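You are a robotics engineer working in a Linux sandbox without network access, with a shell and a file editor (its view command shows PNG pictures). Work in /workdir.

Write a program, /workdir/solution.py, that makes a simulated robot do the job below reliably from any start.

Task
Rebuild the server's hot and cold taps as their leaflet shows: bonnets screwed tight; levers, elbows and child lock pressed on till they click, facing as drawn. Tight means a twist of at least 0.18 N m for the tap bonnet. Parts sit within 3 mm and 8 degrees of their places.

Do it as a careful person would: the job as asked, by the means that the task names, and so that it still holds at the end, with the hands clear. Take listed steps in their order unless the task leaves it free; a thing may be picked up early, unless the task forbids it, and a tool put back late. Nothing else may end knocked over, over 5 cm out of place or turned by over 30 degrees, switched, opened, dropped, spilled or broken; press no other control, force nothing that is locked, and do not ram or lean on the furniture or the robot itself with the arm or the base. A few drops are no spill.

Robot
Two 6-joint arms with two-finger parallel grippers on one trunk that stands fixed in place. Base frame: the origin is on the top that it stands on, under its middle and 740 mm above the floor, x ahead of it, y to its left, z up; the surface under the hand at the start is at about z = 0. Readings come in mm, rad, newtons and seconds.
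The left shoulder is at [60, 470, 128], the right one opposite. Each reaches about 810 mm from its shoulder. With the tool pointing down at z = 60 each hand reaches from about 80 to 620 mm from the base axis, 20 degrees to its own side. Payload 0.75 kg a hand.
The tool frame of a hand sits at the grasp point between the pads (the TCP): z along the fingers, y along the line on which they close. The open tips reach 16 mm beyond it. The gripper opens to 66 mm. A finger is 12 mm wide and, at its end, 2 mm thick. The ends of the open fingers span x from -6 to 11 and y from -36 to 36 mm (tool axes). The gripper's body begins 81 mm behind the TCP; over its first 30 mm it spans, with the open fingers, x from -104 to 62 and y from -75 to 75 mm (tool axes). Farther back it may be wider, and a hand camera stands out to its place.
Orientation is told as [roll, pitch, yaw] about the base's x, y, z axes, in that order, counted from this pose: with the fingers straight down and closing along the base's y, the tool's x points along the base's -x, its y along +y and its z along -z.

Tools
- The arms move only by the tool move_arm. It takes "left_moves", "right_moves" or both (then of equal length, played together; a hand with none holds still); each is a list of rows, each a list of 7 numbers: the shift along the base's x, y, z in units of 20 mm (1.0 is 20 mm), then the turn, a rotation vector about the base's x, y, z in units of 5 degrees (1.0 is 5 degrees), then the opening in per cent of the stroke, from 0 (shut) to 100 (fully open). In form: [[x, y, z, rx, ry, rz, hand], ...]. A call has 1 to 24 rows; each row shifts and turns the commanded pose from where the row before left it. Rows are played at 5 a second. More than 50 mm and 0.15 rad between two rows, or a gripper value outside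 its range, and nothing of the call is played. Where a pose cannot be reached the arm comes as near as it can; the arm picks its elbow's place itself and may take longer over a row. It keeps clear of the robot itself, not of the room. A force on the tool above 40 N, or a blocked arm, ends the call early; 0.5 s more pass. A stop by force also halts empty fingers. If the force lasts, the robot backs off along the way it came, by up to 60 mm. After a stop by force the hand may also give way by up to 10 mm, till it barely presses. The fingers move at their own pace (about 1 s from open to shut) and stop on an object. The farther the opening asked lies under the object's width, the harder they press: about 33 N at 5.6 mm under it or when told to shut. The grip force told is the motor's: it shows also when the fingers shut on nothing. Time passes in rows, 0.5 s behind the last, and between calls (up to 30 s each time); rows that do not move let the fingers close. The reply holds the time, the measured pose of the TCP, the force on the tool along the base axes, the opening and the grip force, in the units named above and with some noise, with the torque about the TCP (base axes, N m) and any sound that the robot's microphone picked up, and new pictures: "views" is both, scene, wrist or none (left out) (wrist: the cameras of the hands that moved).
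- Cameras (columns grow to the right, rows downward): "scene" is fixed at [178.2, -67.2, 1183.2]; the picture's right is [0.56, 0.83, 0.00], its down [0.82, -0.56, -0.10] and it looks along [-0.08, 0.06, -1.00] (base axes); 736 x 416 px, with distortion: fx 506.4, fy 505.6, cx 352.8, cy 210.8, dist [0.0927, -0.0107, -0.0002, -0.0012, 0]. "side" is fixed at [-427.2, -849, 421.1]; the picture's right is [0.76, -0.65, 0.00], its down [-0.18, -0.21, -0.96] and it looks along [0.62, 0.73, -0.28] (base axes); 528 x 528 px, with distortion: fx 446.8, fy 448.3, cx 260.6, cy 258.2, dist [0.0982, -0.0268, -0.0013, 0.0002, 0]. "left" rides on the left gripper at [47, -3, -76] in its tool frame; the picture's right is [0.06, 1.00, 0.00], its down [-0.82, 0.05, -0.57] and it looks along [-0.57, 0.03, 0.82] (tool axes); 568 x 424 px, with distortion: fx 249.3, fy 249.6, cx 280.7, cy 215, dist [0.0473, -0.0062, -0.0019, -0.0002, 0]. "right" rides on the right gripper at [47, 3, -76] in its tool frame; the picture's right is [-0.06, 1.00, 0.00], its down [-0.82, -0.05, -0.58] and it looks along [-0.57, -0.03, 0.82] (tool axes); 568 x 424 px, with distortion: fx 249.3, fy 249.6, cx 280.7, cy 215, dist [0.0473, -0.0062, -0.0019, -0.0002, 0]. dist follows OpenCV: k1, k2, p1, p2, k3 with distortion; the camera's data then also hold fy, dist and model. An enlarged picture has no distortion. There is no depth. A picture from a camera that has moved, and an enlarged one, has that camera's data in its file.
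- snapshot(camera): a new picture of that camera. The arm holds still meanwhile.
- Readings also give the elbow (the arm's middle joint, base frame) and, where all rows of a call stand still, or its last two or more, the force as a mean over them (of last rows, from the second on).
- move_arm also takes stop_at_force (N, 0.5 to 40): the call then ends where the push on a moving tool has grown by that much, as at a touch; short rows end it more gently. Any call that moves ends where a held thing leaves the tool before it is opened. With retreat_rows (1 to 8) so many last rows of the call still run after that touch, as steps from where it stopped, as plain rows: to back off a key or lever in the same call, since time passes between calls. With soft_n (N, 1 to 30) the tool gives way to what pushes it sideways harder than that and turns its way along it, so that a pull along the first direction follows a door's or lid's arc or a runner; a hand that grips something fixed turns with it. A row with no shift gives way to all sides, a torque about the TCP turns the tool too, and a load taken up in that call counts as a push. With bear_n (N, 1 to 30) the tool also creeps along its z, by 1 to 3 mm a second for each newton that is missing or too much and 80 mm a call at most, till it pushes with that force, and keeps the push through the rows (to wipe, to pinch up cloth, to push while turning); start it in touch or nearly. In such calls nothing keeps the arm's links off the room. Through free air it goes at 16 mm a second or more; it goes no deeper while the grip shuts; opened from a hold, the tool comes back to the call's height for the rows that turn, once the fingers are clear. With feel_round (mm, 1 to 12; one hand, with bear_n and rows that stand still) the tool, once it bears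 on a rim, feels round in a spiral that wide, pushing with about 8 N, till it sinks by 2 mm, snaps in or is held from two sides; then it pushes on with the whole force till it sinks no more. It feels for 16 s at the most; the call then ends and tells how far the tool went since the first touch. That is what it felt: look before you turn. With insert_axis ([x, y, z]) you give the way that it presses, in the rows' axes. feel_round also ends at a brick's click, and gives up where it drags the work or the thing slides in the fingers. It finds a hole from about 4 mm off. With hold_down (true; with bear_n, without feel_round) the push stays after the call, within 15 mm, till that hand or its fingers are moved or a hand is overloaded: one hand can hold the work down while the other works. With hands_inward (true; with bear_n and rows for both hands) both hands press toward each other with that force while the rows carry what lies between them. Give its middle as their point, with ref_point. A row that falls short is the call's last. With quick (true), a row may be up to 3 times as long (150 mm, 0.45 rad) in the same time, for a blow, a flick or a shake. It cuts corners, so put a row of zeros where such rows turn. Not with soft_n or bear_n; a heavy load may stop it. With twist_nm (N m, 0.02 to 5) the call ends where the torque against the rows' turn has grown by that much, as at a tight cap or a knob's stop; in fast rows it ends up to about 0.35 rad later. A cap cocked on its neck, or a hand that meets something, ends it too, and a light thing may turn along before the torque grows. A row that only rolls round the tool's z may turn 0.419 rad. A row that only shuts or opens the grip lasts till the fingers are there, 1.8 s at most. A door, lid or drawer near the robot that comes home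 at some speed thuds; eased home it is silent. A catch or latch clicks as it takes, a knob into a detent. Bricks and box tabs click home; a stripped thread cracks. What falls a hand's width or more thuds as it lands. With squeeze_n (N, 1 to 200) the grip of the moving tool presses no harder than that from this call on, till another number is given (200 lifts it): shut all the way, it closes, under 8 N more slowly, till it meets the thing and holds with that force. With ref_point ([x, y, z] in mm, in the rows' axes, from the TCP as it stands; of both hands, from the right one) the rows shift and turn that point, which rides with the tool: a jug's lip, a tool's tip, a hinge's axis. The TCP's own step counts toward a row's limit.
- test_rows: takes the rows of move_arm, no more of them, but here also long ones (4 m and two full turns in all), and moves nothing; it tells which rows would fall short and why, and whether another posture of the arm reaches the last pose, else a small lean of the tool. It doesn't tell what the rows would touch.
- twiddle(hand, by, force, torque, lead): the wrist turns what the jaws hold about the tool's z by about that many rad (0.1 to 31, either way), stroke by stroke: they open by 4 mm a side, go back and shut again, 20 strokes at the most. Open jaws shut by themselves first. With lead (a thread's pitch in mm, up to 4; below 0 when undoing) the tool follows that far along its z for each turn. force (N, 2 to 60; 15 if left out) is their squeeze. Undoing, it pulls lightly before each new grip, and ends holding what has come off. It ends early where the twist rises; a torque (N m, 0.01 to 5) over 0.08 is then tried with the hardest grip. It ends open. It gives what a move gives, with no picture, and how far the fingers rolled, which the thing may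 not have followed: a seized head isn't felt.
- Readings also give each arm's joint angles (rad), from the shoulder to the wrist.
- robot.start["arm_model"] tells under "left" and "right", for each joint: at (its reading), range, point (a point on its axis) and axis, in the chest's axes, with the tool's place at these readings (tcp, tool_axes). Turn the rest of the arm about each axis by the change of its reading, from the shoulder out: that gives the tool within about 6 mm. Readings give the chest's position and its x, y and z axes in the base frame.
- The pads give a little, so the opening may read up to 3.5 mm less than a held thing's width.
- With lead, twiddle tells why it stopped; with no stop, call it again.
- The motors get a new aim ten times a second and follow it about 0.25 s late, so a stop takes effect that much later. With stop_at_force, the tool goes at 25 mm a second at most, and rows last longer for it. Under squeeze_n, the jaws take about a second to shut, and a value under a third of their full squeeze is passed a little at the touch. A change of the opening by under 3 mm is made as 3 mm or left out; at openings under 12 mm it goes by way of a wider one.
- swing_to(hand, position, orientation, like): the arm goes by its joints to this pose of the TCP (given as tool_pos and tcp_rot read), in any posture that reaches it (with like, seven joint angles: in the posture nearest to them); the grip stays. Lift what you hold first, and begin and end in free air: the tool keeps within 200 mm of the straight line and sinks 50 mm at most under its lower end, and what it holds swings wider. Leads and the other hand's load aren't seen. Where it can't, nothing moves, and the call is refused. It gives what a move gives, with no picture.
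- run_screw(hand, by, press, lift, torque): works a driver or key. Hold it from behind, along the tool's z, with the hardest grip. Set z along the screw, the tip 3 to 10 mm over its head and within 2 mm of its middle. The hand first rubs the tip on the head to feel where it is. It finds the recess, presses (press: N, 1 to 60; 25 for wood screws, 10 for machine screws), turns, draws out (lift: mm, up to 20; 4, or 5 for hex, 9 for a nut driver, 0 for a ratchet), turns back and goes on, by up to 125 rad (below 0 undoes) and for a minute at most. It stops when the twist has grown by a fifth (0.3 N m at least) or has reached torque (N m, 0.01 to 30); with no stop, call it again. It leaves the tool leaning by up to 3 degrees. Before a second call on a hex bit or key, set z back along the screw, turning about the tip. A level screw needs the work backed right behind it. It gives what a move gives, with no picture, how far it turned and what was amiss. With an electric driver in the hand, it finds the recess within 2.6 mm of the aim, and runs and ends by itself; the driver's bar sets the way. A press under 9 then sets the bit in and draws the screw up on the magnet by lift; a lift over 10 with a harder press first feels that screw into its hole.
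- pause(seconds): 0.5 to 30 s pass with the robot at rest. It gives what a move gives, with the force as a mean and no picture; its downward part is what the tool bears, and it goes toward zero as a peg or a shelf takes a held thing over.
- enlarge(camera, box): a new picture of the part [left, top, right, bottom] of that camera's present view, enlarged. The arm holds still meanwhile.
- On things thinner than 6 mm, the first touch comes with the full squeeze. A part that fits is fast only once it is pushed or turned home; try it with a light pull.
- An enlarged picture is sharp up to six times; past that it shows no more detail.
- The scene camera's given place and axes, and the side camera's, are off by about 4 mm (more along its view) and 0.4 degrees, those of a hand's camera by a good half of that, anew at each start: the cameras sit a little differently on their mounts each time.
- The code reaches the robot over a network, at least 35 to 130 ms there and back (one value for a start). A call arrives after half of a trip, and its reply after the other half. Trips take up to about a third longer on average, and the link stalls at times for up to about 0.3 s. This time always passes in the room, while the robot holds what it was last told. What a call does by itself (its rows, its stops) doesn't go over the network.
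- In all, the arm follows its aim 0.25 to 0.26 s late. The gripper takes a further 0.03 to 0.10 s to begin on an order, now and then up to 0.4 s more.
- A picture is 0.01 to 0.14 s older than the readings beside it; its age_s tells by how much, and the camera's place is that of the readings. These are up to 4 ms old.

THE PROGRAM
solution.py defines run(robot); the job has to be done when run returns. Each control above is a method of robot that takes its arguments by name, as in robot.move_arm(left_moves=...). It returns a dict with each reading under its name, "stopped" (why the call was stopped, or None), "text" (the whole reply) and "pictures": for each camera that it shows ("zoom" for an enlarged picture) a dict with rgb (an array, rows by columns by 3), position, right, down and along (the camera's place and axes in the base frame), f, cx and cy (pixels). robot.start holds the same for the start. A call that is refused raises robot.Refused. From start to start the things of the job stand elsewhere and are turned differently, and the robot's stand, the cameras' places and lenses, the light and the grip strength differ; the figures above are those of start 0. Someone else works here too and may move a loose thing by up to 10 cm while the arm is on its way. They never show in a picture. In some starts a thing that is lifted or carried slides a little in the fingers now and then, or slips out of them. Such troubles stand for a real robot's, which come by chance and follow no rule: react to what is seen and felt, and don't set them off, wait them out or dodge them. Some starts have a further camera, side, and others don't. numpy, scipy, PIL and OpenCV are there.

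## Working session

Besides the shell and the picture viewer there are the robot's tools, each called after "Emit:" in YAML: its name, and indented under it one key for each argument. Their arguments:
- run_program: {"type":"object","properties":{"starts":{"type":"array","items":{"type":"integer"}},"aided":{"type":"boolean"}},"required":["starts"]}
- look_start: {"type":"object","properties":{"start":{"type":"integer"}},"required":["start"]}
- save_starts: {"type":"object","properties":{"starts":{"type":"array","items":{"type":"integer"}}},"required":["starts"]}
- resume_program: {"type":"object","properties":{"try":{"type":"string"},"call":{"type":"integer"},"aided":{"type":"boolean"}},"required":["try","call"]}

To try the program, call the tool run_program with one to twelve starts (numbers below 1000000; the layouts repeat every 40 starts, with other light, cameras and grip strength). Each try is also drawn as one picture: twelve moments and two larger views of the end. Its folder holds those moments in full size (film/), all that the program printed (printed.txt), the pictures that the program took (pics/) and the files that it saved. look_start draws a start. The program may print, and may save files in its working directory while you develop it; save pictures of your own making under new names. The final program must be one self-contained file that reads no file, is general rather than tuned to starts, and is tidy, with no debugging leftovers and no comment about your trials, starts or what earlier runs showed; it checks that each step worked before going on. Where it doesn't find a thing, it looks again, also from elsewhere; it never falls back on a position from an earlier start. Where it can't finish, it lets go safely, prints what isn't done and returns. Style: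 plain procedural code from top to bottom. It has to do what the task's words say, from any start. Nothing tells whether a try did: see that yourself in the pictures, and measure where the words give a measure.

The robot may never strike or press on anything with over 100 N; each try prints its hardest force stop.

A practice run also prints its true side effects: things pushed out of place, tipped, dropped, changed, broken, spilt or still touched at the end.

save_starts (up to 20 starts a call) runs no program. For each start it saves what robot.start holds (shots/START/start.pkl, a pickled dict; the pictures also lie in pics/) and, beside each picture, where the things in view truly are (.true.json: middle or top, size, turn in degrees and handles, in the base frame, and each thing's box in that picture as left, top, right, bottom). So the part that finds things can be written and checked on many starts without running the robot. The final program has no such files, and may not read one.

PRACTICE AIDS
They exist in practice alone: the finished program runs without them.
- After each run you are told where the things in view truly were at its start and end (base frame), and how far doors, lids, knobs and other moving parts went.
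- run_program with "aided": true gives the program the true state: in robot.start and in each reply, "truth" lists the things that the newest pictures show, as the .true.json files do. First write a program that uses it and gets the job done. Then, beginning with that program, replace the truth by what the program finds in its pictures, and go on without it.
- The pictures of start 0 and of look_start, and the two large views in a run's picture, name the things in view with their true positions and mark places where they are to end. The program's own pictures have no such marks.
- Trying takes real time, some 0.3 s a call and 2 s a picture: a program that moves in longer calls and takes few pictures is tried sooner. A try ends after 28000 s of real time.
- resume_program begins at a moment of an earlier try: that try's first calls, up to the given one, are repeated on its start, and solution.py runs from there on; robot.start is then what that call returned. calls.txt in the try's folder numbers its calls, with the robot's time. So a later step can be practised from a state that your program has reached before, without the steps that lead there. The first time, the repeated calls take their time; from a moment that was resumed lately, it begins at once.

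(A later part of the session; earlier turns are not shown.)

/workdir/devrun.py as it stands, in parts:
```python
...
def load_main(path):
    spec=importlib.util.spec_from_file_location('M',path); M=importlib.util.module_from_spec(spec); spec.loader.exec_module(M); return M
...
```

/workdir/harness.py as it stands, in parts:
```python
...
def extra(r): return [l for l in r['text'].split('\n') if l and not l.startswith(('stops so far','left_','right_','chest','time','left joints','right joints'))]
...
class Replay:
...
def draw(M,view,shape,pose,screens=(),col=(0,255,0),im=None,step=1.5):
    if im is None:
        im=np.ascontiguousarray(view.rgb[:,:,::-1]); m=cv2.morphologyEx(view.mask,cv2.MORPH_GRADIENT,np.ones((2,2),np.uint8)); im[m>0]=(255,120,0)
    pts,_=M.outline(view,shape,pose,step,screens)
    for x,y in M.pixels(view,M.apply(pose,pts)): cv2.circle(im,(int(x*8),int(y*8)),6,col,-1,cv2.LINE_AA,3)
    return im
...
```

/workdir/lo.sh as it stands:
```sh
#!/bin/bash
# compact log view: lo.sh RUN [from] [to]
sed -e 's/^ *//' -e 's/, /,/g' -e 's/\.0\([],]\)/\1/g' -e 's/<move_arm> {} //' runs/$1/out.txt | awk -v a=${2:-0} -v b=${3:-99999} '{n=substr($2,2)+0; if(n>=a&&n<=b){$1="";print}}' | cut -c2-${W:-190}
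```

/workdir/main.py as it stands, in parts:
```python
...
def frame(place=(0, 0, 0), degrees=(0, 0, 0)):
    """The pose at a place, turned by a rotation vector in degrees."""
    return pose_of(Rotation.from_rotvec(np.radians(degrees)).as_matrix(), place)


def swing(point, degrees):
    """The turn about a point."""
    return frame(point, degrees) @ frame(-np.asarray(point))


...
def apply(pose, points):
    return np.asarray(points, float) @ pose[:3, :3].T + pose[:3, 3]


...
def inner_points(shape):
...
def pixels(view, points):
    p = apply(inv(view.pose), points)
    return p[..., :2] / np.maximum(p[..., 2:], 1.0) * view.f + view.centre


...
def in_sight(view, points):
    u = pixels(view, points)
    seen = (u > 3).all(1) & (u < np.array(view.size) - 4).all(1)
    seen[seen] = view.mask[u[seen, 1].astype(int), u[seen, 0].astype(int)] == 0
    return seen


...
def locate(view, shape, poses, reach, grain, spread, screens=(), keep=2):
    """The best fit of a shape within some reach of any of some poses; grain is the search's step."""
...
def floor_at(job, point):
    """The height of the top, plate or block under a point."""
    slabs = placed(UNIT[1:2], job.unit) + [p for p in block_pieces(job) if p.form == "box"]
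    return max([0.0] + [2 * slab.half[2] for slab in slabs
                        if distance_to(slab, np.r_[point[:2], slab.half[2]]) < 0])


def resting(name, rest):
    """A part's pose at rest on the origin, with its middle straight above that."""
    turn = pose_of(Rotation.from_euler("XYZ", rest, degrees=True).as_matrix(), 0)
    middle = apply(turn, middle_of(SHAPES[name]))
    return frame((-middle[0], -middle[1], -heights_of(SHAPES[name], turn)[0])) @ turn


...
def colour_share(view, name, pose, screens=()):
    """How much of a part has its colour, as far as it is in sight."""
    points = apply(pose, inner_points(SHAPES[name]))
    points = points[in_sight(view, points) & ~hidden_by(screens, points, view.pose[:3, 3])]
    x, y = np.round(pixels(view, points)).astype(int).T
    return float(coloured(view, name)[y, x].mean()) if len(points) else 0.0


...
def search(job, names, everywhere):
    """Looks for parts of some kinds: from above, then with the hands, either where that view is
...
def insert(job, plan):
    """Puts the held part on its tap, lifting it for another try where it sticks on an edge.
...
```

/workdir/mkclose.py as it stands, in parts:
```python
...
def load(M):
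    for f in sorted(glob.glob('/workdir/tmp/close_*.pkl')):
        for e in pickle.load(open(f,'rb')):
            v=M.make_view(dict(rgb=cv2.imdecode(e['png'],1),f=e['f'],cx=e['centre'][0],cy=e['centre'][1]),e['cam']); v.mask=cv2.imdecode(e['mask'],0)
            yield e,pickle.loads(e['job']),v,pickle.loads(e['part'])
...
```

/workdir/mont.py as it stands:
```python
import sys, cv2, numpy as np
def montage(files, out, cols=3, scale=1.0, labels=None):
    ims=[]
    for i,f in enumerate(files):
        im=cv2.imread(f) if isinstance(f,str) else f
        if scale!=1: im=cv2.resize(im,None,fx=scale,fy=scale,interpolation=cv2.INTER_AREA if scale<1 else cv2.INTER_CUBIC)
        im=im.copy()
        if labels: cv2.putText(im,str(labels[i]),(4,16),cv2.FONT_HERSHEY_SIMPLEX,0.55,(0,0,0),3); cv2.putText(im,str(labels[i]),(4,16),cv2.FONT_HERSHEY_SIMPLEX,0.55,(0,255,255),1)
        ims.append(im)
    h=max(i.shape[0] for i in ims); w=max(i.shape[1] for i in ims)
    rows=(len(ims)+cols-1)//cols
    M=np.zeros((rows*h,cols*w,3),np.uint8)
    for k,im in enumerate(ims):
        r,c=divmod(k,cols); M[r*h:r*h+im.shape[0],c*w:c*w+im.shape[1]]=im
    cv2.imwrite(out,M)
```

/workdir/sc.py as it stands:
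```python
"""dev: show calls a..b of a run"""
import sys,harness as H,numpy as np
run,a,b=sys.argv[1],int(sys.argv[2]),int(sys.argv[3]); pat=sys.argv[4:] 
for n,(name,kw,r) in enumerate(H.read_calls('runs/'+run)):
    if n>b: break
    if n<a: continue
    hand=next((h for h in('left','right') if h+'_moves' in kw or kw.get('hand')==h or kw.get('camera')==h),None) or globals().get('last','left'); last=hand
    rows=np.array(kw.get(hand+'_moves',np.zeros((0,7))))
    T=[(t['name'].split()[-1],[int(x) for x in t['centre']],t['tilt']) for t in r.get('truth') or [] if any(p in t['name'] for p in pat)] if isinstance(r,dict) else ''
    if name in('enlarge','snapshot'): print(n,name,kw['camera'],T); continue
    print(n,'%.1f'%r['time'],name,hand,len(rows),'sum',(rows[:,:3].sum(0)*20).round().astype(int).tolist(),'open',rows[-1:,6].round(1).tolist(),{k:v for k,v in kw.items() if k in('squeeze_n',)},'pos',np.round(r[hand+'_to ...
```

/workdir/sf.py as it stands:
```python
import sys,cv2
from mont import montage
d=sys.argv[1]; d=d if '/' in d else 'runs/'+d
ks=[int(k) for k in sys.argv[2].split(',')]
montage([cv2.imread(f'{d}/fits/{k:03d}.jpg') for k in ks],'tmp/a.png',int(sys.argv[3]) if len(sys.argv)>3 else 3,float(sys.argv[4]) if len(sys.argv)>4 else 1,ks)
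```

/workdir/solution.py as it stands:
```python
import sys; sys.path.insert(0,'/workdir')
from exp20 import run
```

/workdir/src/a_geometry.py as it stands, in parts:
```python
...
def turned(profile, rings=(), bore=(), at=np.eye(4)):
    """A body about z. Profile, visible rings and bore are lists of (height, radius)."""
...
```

View /workdir/tmp/a.png

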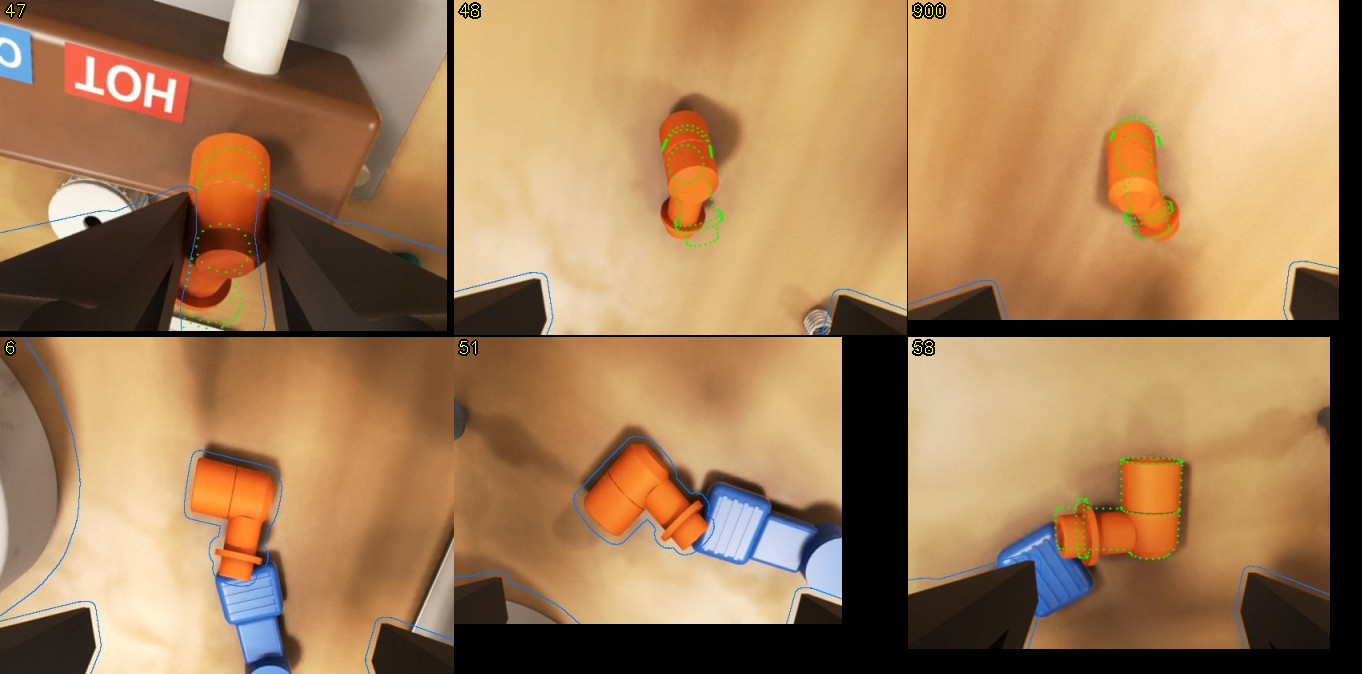

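```bash
cd /workdir && cat > tmp/t.py <<'E'
import harness as H,re,glob
for f in sorted(glob.glob('runs/04[35]*/out.txt')):
    L=open(f).read().split('\n'); kind=''
    for i,l in enumerate(L):
        if '== ' in l: kind=re.search(r'== (.*?)\[',l).group(1); held=0
        if ' held' in l and 'left' not in l: held+=1
        if 'left the tool' in l or 'NOT HELD' in l or 'thud' in l or 'look False' in l:
            print(f[5:8],f[14:18],kind,'h%d'%held,re.sub(r' +',' ',l[7:]).replace('<move_arm> {} ','')[:125])
E
./py tmp/t.py
```

```text
043 1009 elbow h0 #598 look False q0.02 col0.00 d [0.0, 0.0, 0.0] pic112
043 1013 cup h0 #77 look False q0.06 col0.00 d [0.0, 0.0, 0.0] pic9
043 1013 red lever h0 #691 stopped in row 1 (right hand): the held thing left the tool [cmd=meas]
043 1013 red lever h0 #692 NOT HELD q0.57 w0.0 d [-0.0, -0.0, 0.0] [0, 0, 0] pic126 TRUE [147, -119] z[0, 26] yaw-3 tilt0
043 1015 elbow h1 #645 stopped in row 11 (right hand): the held thing left the tool [cmd=meas]
043 1015 elbow h1 #646 NOT HELD q0.10 w0.0 d [0.0, 0.0, 0.0] [0, 0, 0] pic117 TRUE [195, 153] z[-3, 19] yaw-29 tilt90
043 1016 spring h3 #205 heard: thud
043 1022 cup h0 #78 look False q0.06 col0.00 d [0.0, 0.0, 0.0] pic10
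043 1039 bonnet h0 #349 stopped in row 6 (left hand): the held thing left the tool [cmd=meas]
043 1039 bonnet h0 #350 NOT HELD q0.12 w16.5 d [0.0, -0.0, 0.0] [0, 0, 0] pic64 TRUE [400, 240] z[0, 23] yaw-173 tilt0
045 1024 elbow h2 #646 NOT HELD q0.41 w16.9 d [0.0, 0.0, 0.0] [0, 0, 0] pic119 TRUE [413, -61] z[79, 108] yaw-98 tilt1
045 1024 elbow h2 #649 NOT HELD q0.43 w17.1 d [0.0, 0.0, 0.0] [0, 0, 0] pic120 TRUE [413, -60] z[90, 118] yaw-98 tilt1
045 1025 cup h0 #69 look False q0.07 col0.00 d [0.0, 0.0, 0.0] pic10
045 1025 ring h1 #231 stopped in row 14 (right hand): the held thing left the tool [cmd=meas]
045 1025 ring h1 #232 NOT HELD q0.29 w0.0 d [-0.0, -0.0, 0.0] [0, 0, 0] pic53 TRUE [295, -8] z[62, 96] yaw-64 tilt36
045 1028 elbow h0 #887 heard: thud
045 1028 elbow h0 #888 look False q0.06 col0.00 d [0.0, 0.0, 0.0] pic149
045 1029 bonnet h0 #257 stopped in row 5 (right hand): the held thing left the tool [cmd=meas]
045 1029 bonnet h0 #258 NOT HELD q0.10 w21.7 d [0.0, -0.0, 0.0] [0, 0, 0] pic63 TRUE [352, -105] z[12, 35] yaw-102 tilt0
045 1030 spring h0 #224 look False q0.17 col0.60 d [0.0, 0.0, 0.0] pic44
045 1031 spring h0 #179 look False q0.05 col0.00 d [0.0, 0.0, 0.0] pic40
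045 1033 elbow h6 #608 NOT HELD q0.45 w17.4 d [0.0, 0.0, 0.0] [0, 0, 0] pic114 TRUE [367, -106] z[82, 118] yaw-78 tilt13
045 1034 bonnet h0 #462 look False q0.31 col0.00 d [0.0, 0.0, 0.0] pic87
045 1034 bonnet h0 #508 look False q0.16 col0.11 d [0.0, 0.0, 0.0] pic91
045 1034 bonnet h0 #514 look False q0.24 col0.44 d [0.0, 0.0, 0.0] pic93
045 1034 bonnet h0 #557 look False q0.19 col0.67 d [0.0, 0.0, 0.0] pic97
045 1034 bonnet h0 #604 look False q0.16 col0.13 d [0.0, 0.0, 0.0] pic101
045 1035 cup h0 #55 look False q0.12 col0.00 d [0.0, 0.0, 0.0] pic3
045 1035 stem h0 #129 look False q0.35 col1.00 d [0.0, 0.0, 0.0] pic20
```

```bash
cd /workdir && cp runs/045_start1033/fits/114.jpg runs/045_start1024/fits/900.jpg && cp runs/045_start1028/fits/149.jpg runs/045_start1024/fits/901.jpg && python sf.py 045_start1024 118,119,120,900,901 3 0.8; W=150 ./lo.sh 045_start1024 630 665; python sc.py 045_start1028 884 888 elbow
```

```text
#630 closer elbow[140,0,15] q1.00 -> ['elbow[139,1,15] q0.93n'] pic114
#630 == elbow[139,1,15] q0.93n side -1 right cost 0.3 0.0 sort [0,0,0] q [1.4,0.5,1.5,-0,1.1,-0.2]
#632 look True q0.86 col0.98 d [-0.3,-0.3,0.9] pic115
#634 look True q0.84 col0.97 d [-0.2,-0.1,-0.2] pic116
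#639 grip w14.4 f6.8 miss [0.7,0.2]
#642 held q0.66 w14.1 d [-0.6,0.1,0.4] [0,0,0] pic117
#644 held q0.48 w14.1 d [0.1,-0.1,1.6] [0,4,1] pic118
#646 NOT HELD q0.41 w16.9 d [0,0,0] [0,0,0] pic119 TRUE [413,-61] z[79,108] yaw-98 tilt1
#646 STUCK elbow None stir 0.6
#649 NOT HELD q0.43 w17.1 d [0,0,0] [0,0,0] pic120 TRUE [413,-60] z[90,118] yaw-98 tilt1
#649 PUT BACK elbow
#653 MOVE FAILED
#655 closer elbow[138,1,16] q1.00 -> ['elbow[140,2,15] q0.93n'] pic121
#655 == elbow[140,2,15] q0.93n side -1 right cost 0.3 0.0 sort [0,0,0] q [1.4,0.5,1.5,0,1.1,-0]
#657 look True q0.85 col0.99 d [-0.3,0.1,1] pic122
#659 look True q0.84 col0.95 d [-0.2,-0.6,-0.1] pic123
#662 grip w15.5 f6.8 miss [0.4,0.2]
#665 held q0.83 w14.6 d [-0.4,0.1,0.2] [0,0,0] pic124
884 1489.4 move_arm left 10 sum [-135, 169, -47] open [47.0] {} pos [273, 536, 283] w 31.6 f 0.2 F [7, 1, 6] [] [('elbow', [138, -179, 14], 0), ('elbow', [414, -108, 78], 0)]
885 1494.8 move_arm right 24 sum [-134, 360, -170] open [100.0] {} pos [142, -169, 117] w 66.0 f 0.0 F [0, 1, 5] [] [('elbow', [138, -179, 14], 0), ('elbow', [414, -108, 78], 0)]
886 enlarge right [('elbow', [138, -179, 14], 0), ('elbow', [414, -108, 78], 0)]
887 1498.0 move_arm right 7 sum [-6, 6, -40] open [40.9] {} pos [137, -166, 77] w 33.6 f 0.1 F [1, 1, 4] ['heard: thud'] [('elbow', [178, -134, 17], 90), ('elbow', [414, -108, 78], 0)]
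888 enlarge right [('elbow', [167, -128, 9], 90), ('elbow', [414, -108, 78], 0)]
```

View /workdir/tmp/a.png

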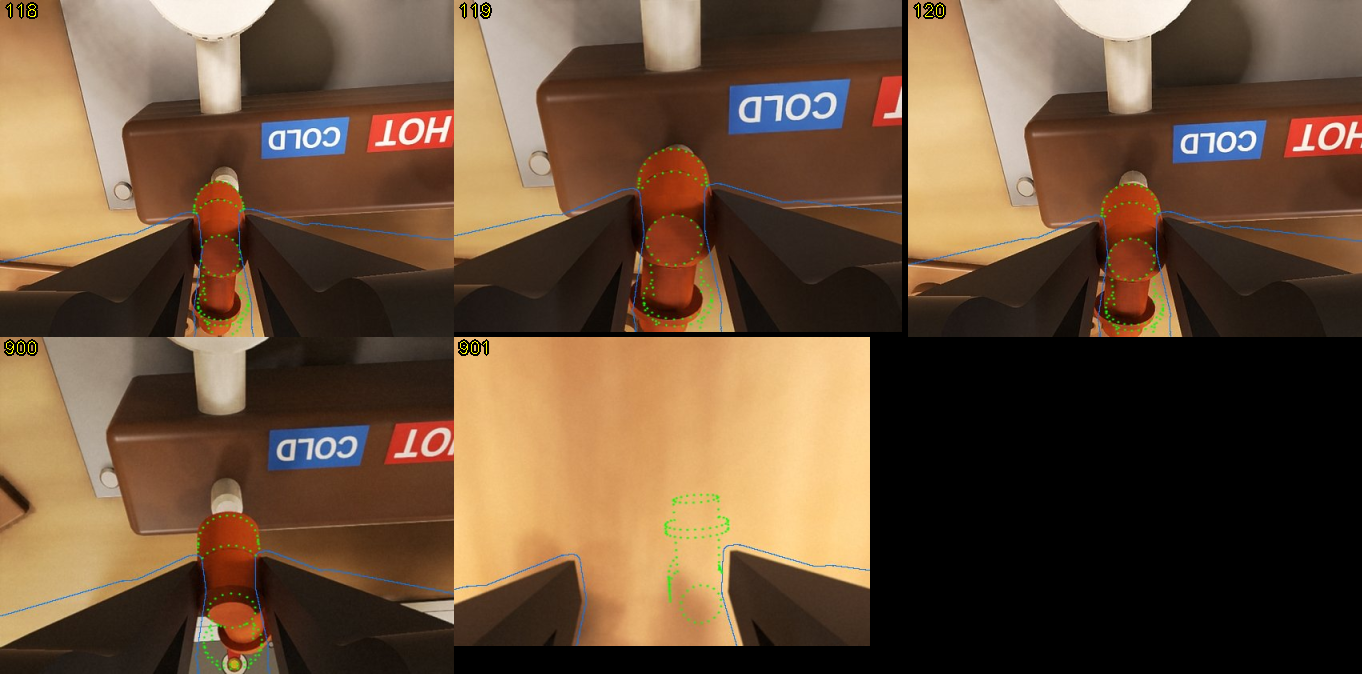

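```bash
cd /workdir && cat src/c_vision.py
```

```text
# ---------------------------------------------------------------------------------- pictures

def camera_pose(picture):
    u, _, v = np.linalg.svd(np.array([picture["right"], picture["down"], picture["along"]]).T)
    return pose_of(u @ v, picture["position"])


def shrunk(picture, f):
    """A picture with no longer a focal length than f: its edges are crisper, its grain is less."""
    share = min(f / picture["f"], 1.0)
    rgb = cv2.resize(picture["rgb"], None, fx=share, fy=share, interpolation=cv2.INTER_AREA)
    centre = {key: (picture[key] + 0.5) * share - 0.5 for key in ("cx", "cy")}
    return {**picture, **centre, "rgb": rgb, "f": picture["f"] * share}


def make_view(picture, pose=None):
    """An undistorted picture in Lab colours, with its camera and a mask of what to ignore."""
    rgb, f = picture["rgb"], picture["f"]
    centre = np.array([picture["cx"], picture["cy"]])
    mask = np.zeros(rgb.shape[:2], np.uint8)
    if "dist" in picture:
        given = np.array([[f, 0, centre[0]], [0, picture.get("fy", f), centre[1]], [0, 0, 1]])
        square = np.array([[f, 0, centre[0]], [0, f, centre[1]], [0, 0, 1]])
        x, y = cv2.initUndistortRectifyMap(given, np.array(picture["dist"], float), None, square,
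                                           rgb.shape[1::-1], cv2.CV_32FC1)
        rgb = cv2.remap(rgb, x, y, cv2.INTER_LINEAR, None, cv2.BORDER_REPLICATE)
        mask = cv2.remap(mask, x, y, cv2.INTER_NEAREST, None, cv2.BORDER_CONSTANT, 1)
    smooth = cv2.GaussianBlur(rgb.astype(np.float32) / 255, (0, 0), 0.8)
    return Record(rgb=rgb, lab=cv2.cvtColor(smooth, cv2.COLOR_RGB2Lab), f=f, centre=centre,
                  pose=camera_pose(picture) if pose is None else pose, size=rgb.shape[1::-1],
                  mask=mask, responses={})


def pixels(view, points):
    p = apply(inv(view.pose), points)
    return p[..., :2] / np.maximum(p[..., 2:], 1.0) * view.f + view.centre


def on_plane(view, pixel, height):
    """Where the ray through a pixel meets a level plane."""
    ray = view.pose[:3, :3] @ np.r_[(np.asarray(pixel) - view.centre) / view.f, 1]
    return view.pose[:3, 3] + ray * (height - view.pose[2, 3]) / min(ray[2], -1e-3)


def in_sight(view, points):
    u = pixels(view, points)
    seen = (u > 3).all(1) & (u < np.array(view.size) - 4).all(1)
    seen[seen] = view.mask[u[seen, 1].astype(int), u[seen, 0].astype(int)] == 0
    return seen


def mask_out(view, points, margin):
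    """Ignores the convex hull of some points, widened by a margin in pixels."""
    hull = cv2.convexHull(np.clip(pixels(view, points), -9000, 9000).astype(np.int32))
    cv2.fillConvexPoly(view.mask, hull, 1)
    cv2.polylines(view.mask, [hull], True, 1, 2 * int(np.ceil(margin)) + 1)


def outline(view, shape, pose, step, screens=()):
    """The visible edge points of a shape and their directions, in the shape's frame."""
    eye = apply(inv(pose), view.pose[:3, 3])
    points, directions = (np.vstack(x) for x in zip(*(edges_of(p, eye, step) for p in shape)))
    seen = in_sight(view, apply(pose, points))
    seen[seen] = ~hidden_by(shape + placed(screens, inv(pose)), points[seen], eye)
    return points[seen], directions[seen]


def pixel_normals(view, pose, points, directions):
    u = pixels(view, apply(pose, points))
    t = unit(pixels(view, apply(pose, points + 0.05 * directions)) - u)
    return u, np.c_[-t[:, 1], t[:, 0]]


def nearest_edges(view, u, normals, width):
    """For each pixel the offset along its normal to the likeliest edge, and a weight."""
    pitch = max(0.5, width / 5)
    offsets = np.arange(-16, 17) * pitch
    image = view.lab if pitch < 1.3 else cv2.GaussianBlur(view.lab, (0, 0), 0.6 * pitch)
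    profile = 0
    for aside in (-1.5, 0, 1.5):
        start = u + aside * np.c_[normals[:, 1], -normals[:, 0]]
        at = (start[:, None] + offsets[:, None] * normals[:, None]).astype(np.float32)
        profile += cv2.remap(image, at, None, cv2.INTER_LINEAR, None, cv2.BORDER_REPLICATE) / 3
    slope = norm(profile[:, 2:] - profile[:, :-2], axis=2) / (2 * min(pitch, 1.3))
    before, here, after, offsets = slope[:, :-2], slope[:, 1:-1], slope[:, 2:], offsets[2:-2]
    score = (here >= before) * (here >= after) * np.minimum(here, 12)
    score = score * np.exp(-0.5 * (offsets / (1.5 * width)) ** 2)
    best = np.arange(len(u)), score.argmax(1)
    a, b, c = before[best], here[best], after[best]
    fine = np.clip(0.5 * (a - c) / np.minimum(a - 2 * b + c, -1e-6), -0.5, 0.5)
    return offsets[best[1]] + pitch * fine, (score[best] > 0) * b ** 2 / (b ** 2 + 1.5 ** 2)


def fit(view, shape, pose, about, spread, start=None, widths=(6, 4, 2.5, 1.5, 1, 1), step=1.0,
        screens=()):
    """Moves a shape from its expected pose till its outline lies on the picture's edges.

    The spread (3 x mm, 3 x degrees) tells how well that pose is known, along and round the axes
    of the frame `about`. The quality is the share of the outline that found an edge.
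    """
    local = inv(about) @ pose
    shape = placed(shape, local)
    now = about if start is None else start @ inv(local)
    prior = np.diag(np.r_[spread[:3], np.radians(spread[3:])] ** -2.0)
    for i, width in enumerate(widths):
        if i % 2 == 0 or i == len(widths) - 1:
            points, directions = outline(view, shape, now, step, screens)
        if len(points) < 8:
            return Record(pose=pose, quality=0.0, count=0, covariance=inv(prior))
        u, normals = pixel_normals(view, now, points, directions)
        offset, weight = nearest_edges(view, u, normals, width)
        seen_from = inv(view.pose) @ now
        p = apply(seen_from, points)
        pull = np.c_[normals, -np.sum(normals * p[:, :2], 1) / p[:, 2]] * view.f / p[:, 2:]
        pull = pull @ seen_from[:3, :3]
        jacobian = np.c_[pull, np.cross(points, pull)]
        so_far, x = six_of(inv(about) @ now), np.zeros(6)
        for scale in (width, width, width / 2, width / 2, width / 2):
            w = weight / (1 + ((offset - jacobian @ x) / scale) ** 2) ** 2 / (2 * width ** 2)
            information = jacobian.T @ (jacobian * w[:, None]) + prior
            x = np.linalg.solve(information, jacobian.T @ (w * offset) - prior @ so_far)
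        now = now @ motion(x)
    quality = float(np.mean(weight * np.exp(-0.5 * (offset - jacobian @ x) ** 2)))
    return Record(pose=now @ local, quality=quality, count=len(points),
                  covariance=inv(information))


def edge_responses(view, shrink):
    """How much each pixel of the shrunk picture looks like an edge, for eight directions."""
    if shrink not in view.responses:
        image = cv2.resize(view.lab, None, fx=1 / shrink, fy=1 / shrink,
                           interpolation=cv2.INTER_AREA)
        gx, gy = cv2.Sobel(image, -1, 1, 0) / 8, cv2.Sobel(image, -1, 0, 1) / 8
        xx, xy, yy = (gx * gx).sum(2), (gx * gy).sum(2), (gy * gy).sum(2)
        layers = []
        for a in np.arange(8) * np.pi / 8:
            c, s = float(np.cos(a)), float(np.sin(a))
            energy = np.maximum(c * c * xx + 2 * c * s * xy + s * s * yy, 0)
            r = (energy / (xx + yy + 1e-6)) ** 4 * energy / (energy + 9)
            layers.append(cv2.GaussianBlur(r, (0, 0), 0.9) - 0.7 * cv2.GaussianBlur(r, (0, 0), 5))
        view.responses[shrink] = np.array(layers)
    return view.responses[shrink]


def best_shift(view, shape, pose, reach, shrink, step, screens=()):
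    """Slides an outline over the picture by up to `reach` pixels: best score and its shift."""
    points, directions = outline(view, shape, pose, step, screens)
    if len(points) < 8:
        return 0.0, np.zeros(2)
    u, normals = pixel_normals(view, pose, points, directions)
    n = int(reach / shrink) + 1
    padded = np.pad(edge_responses(view, shrink), ((0, 0), (n, n + 1), (n, n + 1)))
    layer = np.round(np.arctan2(normals[:, 1], normals[:, 0]) / np.pi * 8).astype(int) % 8
    corner = np.round((u + 0.5) / shrink - 0.5).astype(int)
    score = sum(padded[k, y:y + 2 * n + 1, x:x + 2 * n + 1] for k, (x, y) in zip(layer, corner))
    y, x = np.unravel_index(score.argmax(), score.shape)
    return float(score.max()) / (len(points) + 10), shrink * np.array([x - n, y - n], float)


def swung(view, pose, point, shift):
    """A pose turned about the camera so that a point of it moves by some pixels."""
    eye = view.pose[:3, 3]
    ray = view.pose[:3, :3] @ np.r_[(pixels(view, point) + shift - view.centre) / view.f, 1]
    turn = np.degrees(np.cross(unit(point - eye), unit(ray)))
    return swing(eye, turn) @ pose


def slid(view, pose, point, shift):
    """A pose shifted level so that a point of it moves by some pixels."""
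    return frame(on_plane(view, pixels(view, point) + shift, point[2]) - point) @ pose



def scale_at(view, point):
    """Pixels to the mm."""
    return view.f / max(apply(inv(view.pose), point)[2], 30.0)


def locate(view, shape, poses, reach, grain, spread, screens=(), keep=2):
    """The best fit of a shape within some reach of any of some poses; grain is the search's step."""
    centre, trials = middle_of(shape), []
    for pose in poses:
        middle = apply(pose, centre)
        scale = scale_at(view, middle)
        shrink = int(np.clip(round(grain * scale), 1, 6))
        score, shift = best_shift(view, shape, pose, reach * scale, shrink, 1.5 * grain, screens)
        trials.append((score, slid(view, pose, middle, shift), shrink))
    trials.sort(key=lambda trial: -trial[0])
    fits = [fit(view, shape, pose, frame(apply(pose, centre)), spread, None,
                np.maximum(shrink * np.array([2, 1.5, 1, 0.6, 0, 0]), 1), grain, screens)
            for _, pose, shrink in trials[:keep]]
    return max(fits, key=lambda found: found.quality)
```

```bash
cd /workdir && cat > mkat.py <<'E'
"""dev: replay a run offline; store the job as it is before the calls after N1,N2..., and all hand views"""
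import sys,pickle,harness as H,devrun
run,Ns=sys.argv[1],sorted(map(int,sys.argv[2:])); d='/workdir/runs/'+run; M=devrun.load_main(d+'/main_used.py')
rb=H.Replay(d,open('/dev/null','w')); H.STATE['n']=0; box={}; tr=M.take_readings; hv=M.hand_view
def t(job,r): box['job']=job; return tr(job,r)
M.take_readings=t
def dump(name,*more):
    job=box['job']; r=job.robot; job.robot=None; pickle.dump((job,H.STATE['n'],*more),open(d+'/%s_%d.pkl'%(name,H.STATE['n']),'wb')); job.robot=r
def h(job,arm,*a):
    v=hv(job,arm,*a)
    if H.STATE['n'] in Ns: dump('view',v,arm.hand)
    return v
M.hand_view=h
class R:
    start=rb.start; Refused=rb.Refused
    def __getattr__(s,name):
        if H.STATE['n'] in Ns: dump('at')
        if H.STATE['n']>=Ns[-1]: print('done',run); sys.exit()
        return getattr(rb,name)
M.run(R())
E
W=150 ./lo.sh 045_start1029 255 450 | grep -v -E " held|^#[0-9]* held" | head -24; W=150 ./lo.sh 045_start1036 480 525 | grep -v -E "^#[0-9]* held"; W=150 ./lo.sh 045_start1034 424 453
```

```text
#255 grip w36.5 f10.0 miss [0.2,0.9]
#258 NOT HELD q0.10 w21.7 d [0,-0,0] [0,0,0] pic63 TRUE [352,-105] z[12,35] yaw-102 tilt0
#258 PUT BACK bonnet
#262 MOVE FAILED
#264 closer bonnet[341,-11,11] q0.88 -> ['bonnet[356,-105,13] q1.00','bonnet[342,-9,11] q1.06n'] pic64
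#264 == bonnet[342,-9,11] q1.06n side 1 right cost 0.1 0.1 sort [0,0,0] q [1,0.8,1,-0,1.3,-0]
#266 look True q0.78 col0.54 d [-0.3,-0.2,0.6] pic65
#268 look True q0.76 col0.41 d [-0.2,0.1,0.4] pic66
#274 grip w36.5 f9.7 miss [0.4,0.5]
#288 lowered True us q0.81 [-0.1,0.6,1] from [-0.2,0.4,1.3] to [0.3,0.1,-0.4] dF [-3,-9,0] w36.5 lean 1
#292 INSPECT bonnet 1 True q0.83 col0.98 [0.4,0,5.4] tilt1 turn0 us q0.85 [-0,0.9,0.9] pic71 TRUE [337,-10] z[0,23] yaw58 tilt0
#299 down on bonnet left h15.9 roll140 True us q0.80 [-0.6,-1.5,0.3]
#303 twist 140..-140 lag 0.000 w35.7 [0.43,-0.04,0.02] [0.8,0.6,-3]
#307 INSPECT bonnet 1 True q0.76 col0.82 [-0.2,0.1,4.3] tilt0 turn0 us q0.76 [-0.1,-0.4,0.9] pic72 TRUE [337,-10] z[0,23] yaw58 tilt0
#312 down on bonnet left h14.8 roll140 True us q0.81 [-0.7,-1.4,0.3]
#315 twist 140..-140 lag 0.006 w36.5 [0.06,-0.11,0.03] [0.6,0.6,-2.7]
#319 INSPECT bonnet 1 True q0.75 col0.81 [-0.2,0.1,2.9] tilt0 turn0 us q0.76 [0.1,-0.5,0.7] pic73 TRUE [337,-10] z[0,23] yaw58 tilt0
#324 down on bonnet left h13.4 roll140 True us q0.81 [-0.5,-1.3,0.5]
#327 twist 140..-140 lag 0.008 w36.1 [0.39,0.01,0.09] [0.4,0.6,-1.9]
#331 INSPECT bonnet 1 True q0.78 col0.83 [-0.3,0.1,1.4] tilt0 turn0 us q0.80 [0,-0.5,0.9] pic74 TRUE [337,-10] z[0,23] yaw58 tilt0
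#338 down on bonnet left h11.9 roll140 True us q0.81 [-0.6,-1.1,0.6]
#340 twist 140..4 lag 0.009 w36.1 [0.06,0.06,0.1] [0.3,0.9,-1.3]
#344 INSPECT bonnet 1 True q0.72 col0.66 [-0.1,0.1,0.6] tilt0 turn0 us q0.80 [-0.4,-0.4,1] pic75 TRUE [337,-10] z[0,23] yaw58 tilt0
#348 down on bonnet left h11.1 roll140 True us q0.80 [-0.6,-1.4,0.6]
#484 lowered True us q0.77 [-0,-0.1,0.3] from [0,0.3,-1.2] to [0.5,-0,1] dF [1,-4,10] w35.4 lean 2
#490 INSPECT bonnet 1 False q1.18 col0.22 [0.5,-0.2,8.4] tilt0 turn-14 us q0.82 [0.1,-0.6,0.3] pic79 TRUE [292,-8] z[71,94] yaw-114 tilt0
#497 INSPECT bonnet 1 False q1.00 col0.09 [-0,0,0] tilt0 turn0 us q0.74 [0.3,0.7,0.8] pic80 TRUE [292,-8] z[71,94] yaw-114 tilt0
#515 SEARCHED ['bonnet'] missing [] ['bonnet[168,-28,11] q0.82']
#518 closer bonnet[168,-28,11] q0.82 -> ['bonnet[167,-27,11] q0.89n'] pic81
#518 == bonnet[167,-27,11] q0.89n side 1 left cost 0.1 0.1 sort [0,0,0] q [-1.4,0.7,1.3,0,1.2,-0.1]
#520 look True q0.69 col0.57 d [-0.3,0.3,-0.2] pic82
#522 look True q0.72 col0.23 d [0.1,-0.1,-0.2] pic83
#424 twist 30..25 lag 0.042 w35.3 [0.21,-0.23,0.56] [-0.5,0.7,0.2]
#428 INSPECT bonnet 1 True q0.82 col0.81 [0.2,0.4,-0.4] tilt0 turn0 us q0.81 [-0.2,0,-0.2] pic83 TRUE [292,-12] z[71,94] yaw-165 tilt0
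#428 SCREWED True
#430 closer bonnet[476,-52,11] q0.87 -> [] pic84
#434 INSPECT bonnet -1 False q1.00 col0.17 [0,-0,0] tilt0 turn0 us q0.81 [0.1,-0.1,0.7] pic85 TRUE [292,-12] z[71,94] yaw-165 tilt0
#451 closer bonnet[476,-52,11] q0.50 -> [] pic86
```

```bash
cd /workdir && (./py mkat.py 045_start1034 430 451 > tmp/m1.txt 2>&1; ./py mkat.py 045_start1025 231 232 >> tmp/m1.txt 2>&1 ) & cd /workdir; ./py mkat.py 045_start1036 484 490 518 520 522; wait; cat tmp/m1.txt; W=150 ./lo.sh 045_start1029 400 460 | grep -v -E "^#[0-9]* held" | head -14
```

```text
done 045_start1036
done 045_start1034
done 045_start1025
#407 SEARCHED ['bonnet'] missing [] ['bonnet[390,-162,11] q0.80']
#410 closer bonnet[390,-162,11] q0.80 -> ['bonnet[389,-160,12] q0.89n'] pic79
#410 == bonnet[389,-160,12] q0.89n side -1 right cost 0.6 0.5 sort [0,-8,0] q [0.8,0.4,1.7,-0,0.9,0.3]
#412 look True q0.69 col0.28 d [-0.2,-0.5,0.6] pic80
#414 look True q0.69 col0.01 d [-0.2,-0,0.4] pic81
#417 grip w36.1 f9.8 miss [0.7,0.7]
#429 lowered True us q0.82 [-0.4,0,0.5] from [-0.2,0.4,-0.1] to [0.9,3,7.8] dF [3,6,11] w35.7 lean 7
#429 STUCK bonnet 7.8 stir 0.6
#438 lowered True us q0.73 [-0.5,0,0.2] from [0.1,-0.1,0.5] to [0.9,3.3,6.9] dF [2,1,9] w35.3 lean 14
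#438 STUCK bonnet 6.9 stir 0.95
#447 lowered True us q0.69 [-0.3,-0.1,0.3] from [0.4,0.2,0.1] to [1.8,2.8,7.8] dF [-2,-9,14] w35.3 lean 18
#447 STUCK bonnet 7.8 stir 1.2999999999999998
#453 INSPECT bonnet -1 False q0.89 col0.30 [1.6,2.9,15] tilt1 turn44 us q0.78 [-0.2,0.7,0.9] pic92 TRUE [192,-57] z[89,112] yaw-30 tilt180
#460 INSPECT bonnet -1 False q1.00 col0.30 [0,0,0] tilt0 turn0 us q0.82 [0,-1.5,0] pic93 TRUE [192,-57] z[89,112] yaw-30 tilt180
```

```bash
cd /workdir && ./py mkat.py 045_start1029 258 410 412 414; cat > tmp/t.py <<'E'
import pickle,numpy as np,cv2,main as M,harness as H
from mont import montage
ims=[]
for run,n,place in(('045_start1036',518,(167,-27,11)),('045_start1036',520,(167,-27,11)),('045_start1036',522,(167,-27,11)),('045_start1029',410,(389,-160,11)),('045_start1029',412,(389,-160,11)),('045_start1034',430,(476,-52,11))):
    job,_,v,hand=pickle.load(open('runs/%s/view_%d.pkl'%(run,n),'rb')); s=run[-4:]+' %d'%n; best=None
    for rest in M.KINDS['bonnet'].rests:
        pose=M.frame((*place[:2],M.floor_at(job,np.array(place))))@M.resting('bonnet',rest)
        f=M.locate(v,M.SHAPES['bonnet'],[pose@M.frame() if rest[1]==0 else M.swing(pose[:3,3]*0+place,(0,0,t))@pose for t in ((0,) if rest[1]==0 else range(0,360,12))],10,.8,(4,4,.7,1,1,7))
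        s+=' | %s q%.2f col%.2f'%(rest,f.quality,M.colour_share(v,'bonnet',f.pose))
        if best is None or f.quality>best.quality: best=f
    pts=M.apply(best.pose,M.inner_points(M.SHAPES['bonnet'])); pts=pts[M.in_sight(v,pts)]; x,y=np.round(M.pixels(v,pts)).astype(int).T; L=v.lab[y,x]
    print(s,'L',np.percentile(L[:,0],[20,50,80]).round(),'C',np.percentile(np.hypot(L[:,1],L[:,2]),[20,50,80]).round(),'imgC %.0f'%np.median(np.hypot(v.lab[...,1],v.lab[...,2])))
    ims.append(H.draw(M,v,M.SHAPES['bonnet'],best.pose,step=3))
montage(ims,'tmp/a.png',3,.8,list(range(6)))
E
./py tmp/t.py
```

```text
done 045_start1029
1036 518 | (0, 0, 0) q0.69 col0.68 | (0, 90, 0) q0.31 col0.37 | (180, 0, 0) q0.60 col0.72 L [40. 78. 87.] C [ 7. 11. 17.] imgC 27
1036 520 | (0, 0, 0) q0.69 col0.57 | (0, 90, 0) q0.27 col0.39 | (180, 0, 0) q0.58 col0.61 L [32. 63. 83.] C [ 8. 15. 20.] imgC 23
1036 522 | (0, 0, 0) q0.72 col0.23 | (0, 90, 0) q0.24 col0.25 | (180, 0, 0) q0.55 col0.26 L [26. 36. 59.] C [12. 17. 19.] imgC 20
1029 410 | (0, 0, 0) q0.69 col0.49 | (0, 90, 0) q0.39 col0.21 | (180, 0, 0) q0.62 col0.50 L [44. 69. 80.] C [13. 18. 22.] imgC 37
1029 412 | (0, 0, 0) q0.66 col0.28 | (0, 90, 0) q0.26 col0.18 | (180, 0, 0) q0.58 col0.33 L [29. 52. 75.] C [14. 19. 27.] imgC 38
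1034 430 | (0, 0, 0) q0.82 col0.16 | (0, 90, 0) q0.32 col0.28 | (180, 0, 0) q0.55 col0.17 L [48. 68. 74.] C [22. 25. 26.] imgC 34
```

View /workdir/tmp/a.png

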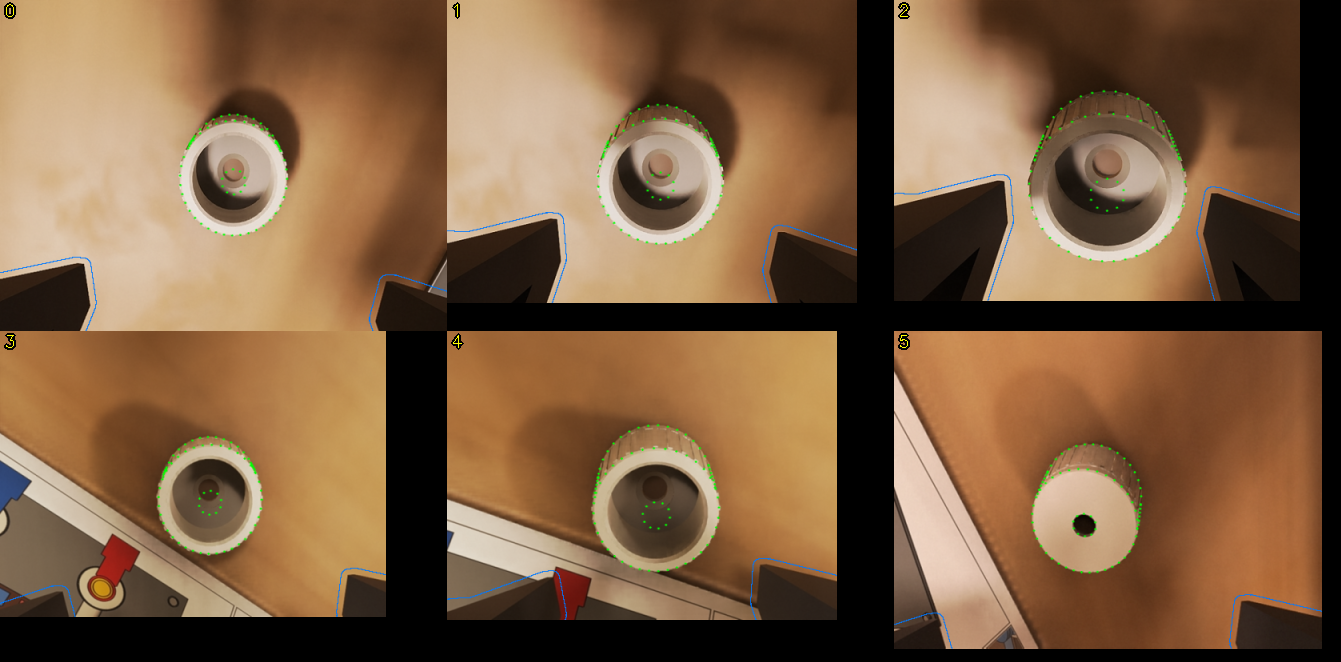

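```bash
cd /workdir && cat > tmp/t.py <<'E'
import pickle,numpy as np,cv2,main as M,harness as H
from mont import montage
V=[]
for run,n,place in(('045_start1036',518,(167,-27,11)),('045_start1036',520,(167,-27,11)),('045_start1036',522,(167,-27,11)),('045_start1029',410,(389,-160,11)),('045_start1029',412,(389,-160,11)),('045_start1029',414,(389,-160,11)),('045_start1034',430,(476,-52,11))):
    job,_,v,hand=pickle.load(open('runs/%s/view_%d.pkl'%(run,n),'rb'))
    f=M.locate(v,M.SHAPES['bonnet'],[M.frame((*place[:2],0))],10,.8,(4,4,.7,1,1,7)); V.append((v,f.pose,f.quality))
def shape(a,z,b,c,hz,hr):
    return [M.turned([(0.4,18.7),(19.5,18.7),(19.6,18.5),(22.4,18.5)],[(0.4,18.7),(22.3,18.5),(22.4,4.05),(z,a)]+c,[(0,b),(hz,a),(hz+.1,4.05)])]
def score(sh): return np.array([M.locate(v,sh,[p@M.resting('bonnet',M.INVERTED)],1,.8,(4,4,.7,1,1,7)).quality for v,p,_ in V]).round(2)
print(np.round([q for *_,q in V],2))
for a in(13.8,14.1,14.4,14.7):
    for z in(0.4,1.2,2): print(a,z,score(shape(a,z,a+z,[],19,4)))
for c in([(0.4,15.6)],[(19,14.1)],[(20,14.1)],[(17,14.1)]): print(c,score(shape(14.1,1.2,15.3,c,c[0][0] if c[0][0]>5 else 19,4)))
E
./py tmp/t.py; python sc.py 045_start1036 478 487 bonnet stem spring | cut -c1-420; sed -n '/^def turned/,/^def drawn/p;/^def edges_of/,/^def /p' src/a_geometry.py
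```

```text
[0.68 0.69 0.72 0.7  0.67 0.69 0.82]
13.8 0.4 [0.64 0.62 0.63 0.67 0.66 0.68 0.56]
13.8 1.2 [0.61 0.6  0.58 0.65 0.63 0.62 0.57]
13.8 2 [0.63 0.6  0.59 0.65 0.63 0.66 0.56]
14.1 0.4 [0.78 0.74 0.76 0.83 0.78 0.77 0.56]
14.1 1.2 [0.75 0.69 0.68 0.8  0.74 0.72 0.56]
14.1 2 [0.7  0.64 0.64 0.75 0.71 0.69 0.56]
14.4 0.4 [0.74 0.72 0.71 0.82 0.77 0.72 0.56]
14.4 1.2 [0.78 0.78 0.79 0.83 0.8  0.79 0.56]
14.4 2 [0.76 0.72 0.65 0.81 0.68 0.65 0.56]
14.7 0.4 [0.6  0.57 0.6  0.65 0.62 0.64 0.55]
14.7 1.2 [0.66 0.63 0.65 0.71 0.68 0.7  0.55]
14.7 2 [0.7  0.67 0.69 0.73 0.73 0.71 0.55]
[(0.4, 15.6)] [0.66 0.63 0.63 0.72 0.68 0.65 0.43]
[(19, 14.1)] [0.76 0.71 0.69 0.8  0.7  0.66 0.5 ]
[(20, 14.1)] [0.74 0.68 0.61 0.77 0.66 0.63 0.51]
[(17, 14.1)] [0.71 0.63 0.6  0.77 0.68 0.64 0.5 ]
478 enlarge left [('stem', [291, 88, 82], 0), ('spring', [292, 89, 81], 0), ('stem', [292, -9, 82], 0), ('spring', [293, -8, 81], 0), ('bonnet', [292, -8, 83], 0), ('bonnet', [291, 88, 125], 2)]
479 845.4 move_arm left 4 sum [1, -1, -36] open [0.0] {} pos [298, 92, 120] w 35.4 f 10.1 F [2, -3, 4] [] [('stem', [291, 88, 82], 0), ('spring', [292, 89, 81], 0), ('stem', [292, -9, 82], 0), ('spring', [293, -8, 81], 0), ('bonnet', [292, -8, 83], 0), ('bonnet', [293, 87, 105], 2)]
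480 enlarge left [('stem', [291, 88, 82], 0), ('spring', [292, 89, 81], 0), ('stem', [292, -9, 82], 0), ('spring', [293, -8, 81], 0), ('bonnet', [292, -8, 83], 0), ('bonnet', [293, 87, 105], 2)]
481 846.8 move_arm left 2 sum [0, 0, -3] open [0.0] {} pos [298, 93, 117] w 35.4 f 9.4 F [0, -3, 4] [] [('stem', [291, 88, 82], 0), ('spring', [292, 89, 81], 0), ('stem', [292, -9, 82], 0), ('spring', [293, -8, 81], 0), ('bonnet', [292, -8, 83], 0), ('bonnet', [292, 89, 101], 2)]
482 847.7 move_arm left 1 sum [2, -3, 4] open [0.0] {} pos [298, 93, 116] w 35.4 f 9.8 F [-5, 7, -3] [] [('stem', [291, 88, 82], 0), ('spring', [292, 89, 81], 0), ('stem', [292, -9, 82], 0), ('spring', [293, -8, 81], 0), ('bonnet', [292, -8, 83], 0), ('bonnet', [292, 89, 100], 2)]
483 848.5 move_arm left 1 sum [-1, 0, 15] open [0.0] {} pos [298, 93, 116] w 35.4 f 9.5 F [0, 1, -5] [] [('stem', [291, 88, 82], 0), ('spring', [292, 89, 81], 0), ('stem', [292, -9, 82], 0), ('spring', [293, -8, 81], 0), ('bonnet', [292, -8, 83], 0), ('bonnet', [292, 88, 100], 2)]
484 853.1 move_arm left 20 sum [0, 2, -29] open [0.0] {} pos [298, 93, 107] w 35.4 f 10.2 F [1, -3, 5] [] [('stem', [291, 88, 82], 0), ('spring', [292, 89, 81], 0), ('stem', [292, -9, 82], 0), ('spring', [293, -8, 81], 0), ('bonnet', [292, -8, 83], 0), ('bonnet', [292, 88, 91], 2)]
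485 854.5 move_arm left 1 sum [1, -2, 11] open [68.2] {} pos [300, 94, 107] w 45.6 f 0.1 F [1, 0, -1] [] [('stem', [306, 58, 10], 94), ('spring', [301, 55, 10], 90), ('stem', [292, -9, 82], 0), ('spring', [293, -8, 81], 0), ('bonnet', [292, -8, 83], 0), ('bonnet', [156, -31, 17], 162)]
486 856.1 move_arm left 5 sum [2, 2, 45] open [68.2] {} pos [300, 93, 141] w 45.6 f 0.0 F [-1, 1, -6] [] [('stem', [306, 58, 10], 94), ('spring', [301, 55, 10], 90), ('stem', [292, -9, 82], 0), ('spring', [293, -8, 81], 0), ('bonnet', [292, -8, 83], 0), ('bonnet', [159, -27, 12], 180)]
487 857.5 move_arm left 3 sum [0, -6, -14] open [100.0] {} pos [301, 86, 148] w 66.0 f 0.0 F [1, -1, 3] [] [('stem', [306, 58, 10], 94), ('spring', [301, 55, 10], 90), ('stem', [292, -9, 82], 0), ('spring', [293, -8, 81], 0), ('bonnet', [292, -8, 83], 0), ('bonnet', [159, -27, 12], 180)]
def turned(profile, rings=(), bore=(), at=np.eye(4)):
    """A body about z. Profile, visible rings and bore are lists of (height, radius)."""
    profile = np.array(profile, float)
    low, high, radius = profile[0, 0], profile[-1, 0], profile[:, 1].max()
    return Record(form="turned", at=at, profile=profile, rings=rings, bore=np.array(bore, float),
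                  middle=np.array([0, 0, (low + high) / 2]),
                  half=np.array([radius, radius, (high - low) / 2]))


def box(half, at, rounding=0.0):
    return Record(form="box", at=at, middle=np.zeros(3), half=np.array(half, float),
                  rounding=rounding)


def drawn(points):
def edges_of(piece, eye, step):
    """Points and directions along the edges that a piece shows to an eye."""
    eye = apply(inv(piece.at), eye)
    found = [(np.zeros((0, 3)), np.zeros((0, 3)))]
    if piece.form == "drawn":
        found += [along_line(a, b, step) for a, b in zip(piece.points, piece.points[1:])]
    elif piece.form == "turned":
        for z, r in piece.rings:
            a = np.linspace(0, 2 * np.pi, max(10, int(2 * np.pi * r / step)), endpoint=False)
            c, s = np.cos(a), np.sin(a)
            found.append((np.c_[r * c, r * s, z + 0 * a], np.c_[-s, c, 0 * a]))
        for (z0, r0), (z1, r1) in zip(piece.profile, piece.profile[1:]):
            cosine = (r0 + (r1 - r0) * (eye[2] - z0) / (z1 - z0)) / max(norm(eye[:2]), 1e-6)
            if z1 - z0 > 1.2 and abs(cosine) < 1:
                for a in np.arctan2(eye[1], eye[0]) + np.arccos(cosine) * np.array([1, -1]):
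                    out = np.array([np.cos(a), np.sin(a), 0])
                    found.append(along_line(out * r0 + [0, 0, z0], out * r1 + [0, 0, z1], step))
    else:
        core = np.diag(piece.half - piece.rounding)
        for i in range(3):
            for a, b in ((1, 1), (1, -1), (-1, 1), (-1, -1)):
                u, v = a * core[(i + 1) % 3], b * core[(i + 2) % 3]
                out = unit(np.cross(core[i], u + v - eye))
                out *= np.sign(out @ (unit(u) + unit(v)))
                if piece.rounding == 0 or min(out @ u, out @ v) >= 0:
                    middle = u + v + piece.rounding * out
                    found.append(along_line(middle - core[i], middle + core[i], step))
    points, directions = (np.vstack(x) for x in zip(*found))
    return apply(piece.at, points), directions @ piece.at[:3, :3].T


def hidden_by(shape, points, eye):
```

```bash
cd /workdir && cat > exp21.py <<'E'
import sys; sys.path.insert(0,'/workdir')
import numpy as np, harness as H
def show(r,tag):
    print(tag,np.round(r['left_tool_pos'],1).tolist(),r['left_width'],r['left_ft_force'],[(t['name'][-6:],[int(x) for x in t['centre']],t['tilt']) for t in r.get('truth') or [] if t['name'][-4:] in('nnet','stem') and (t['centre'][1]>40 or t['centre'][2]<50)],H.extra(r))
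def run(robot):
    show(robot.start,'start')
    for rows in STEPS:
        r=robot.move_arm(left_moves=rows,views='wrist'); show(r,rows[-1])
E
printf "import sys; sys.path.insert(0,'/workdir')\nimport exp21\nexp21.STEPS=[[[0,0,0,0,0,0,0]]*3,[[0,0,0,0,0,0,68]],[[0,0,0,0,0,0,68]]*3]\nrun=exp21.run\n" > solution.py
```

```text
(no output)
```

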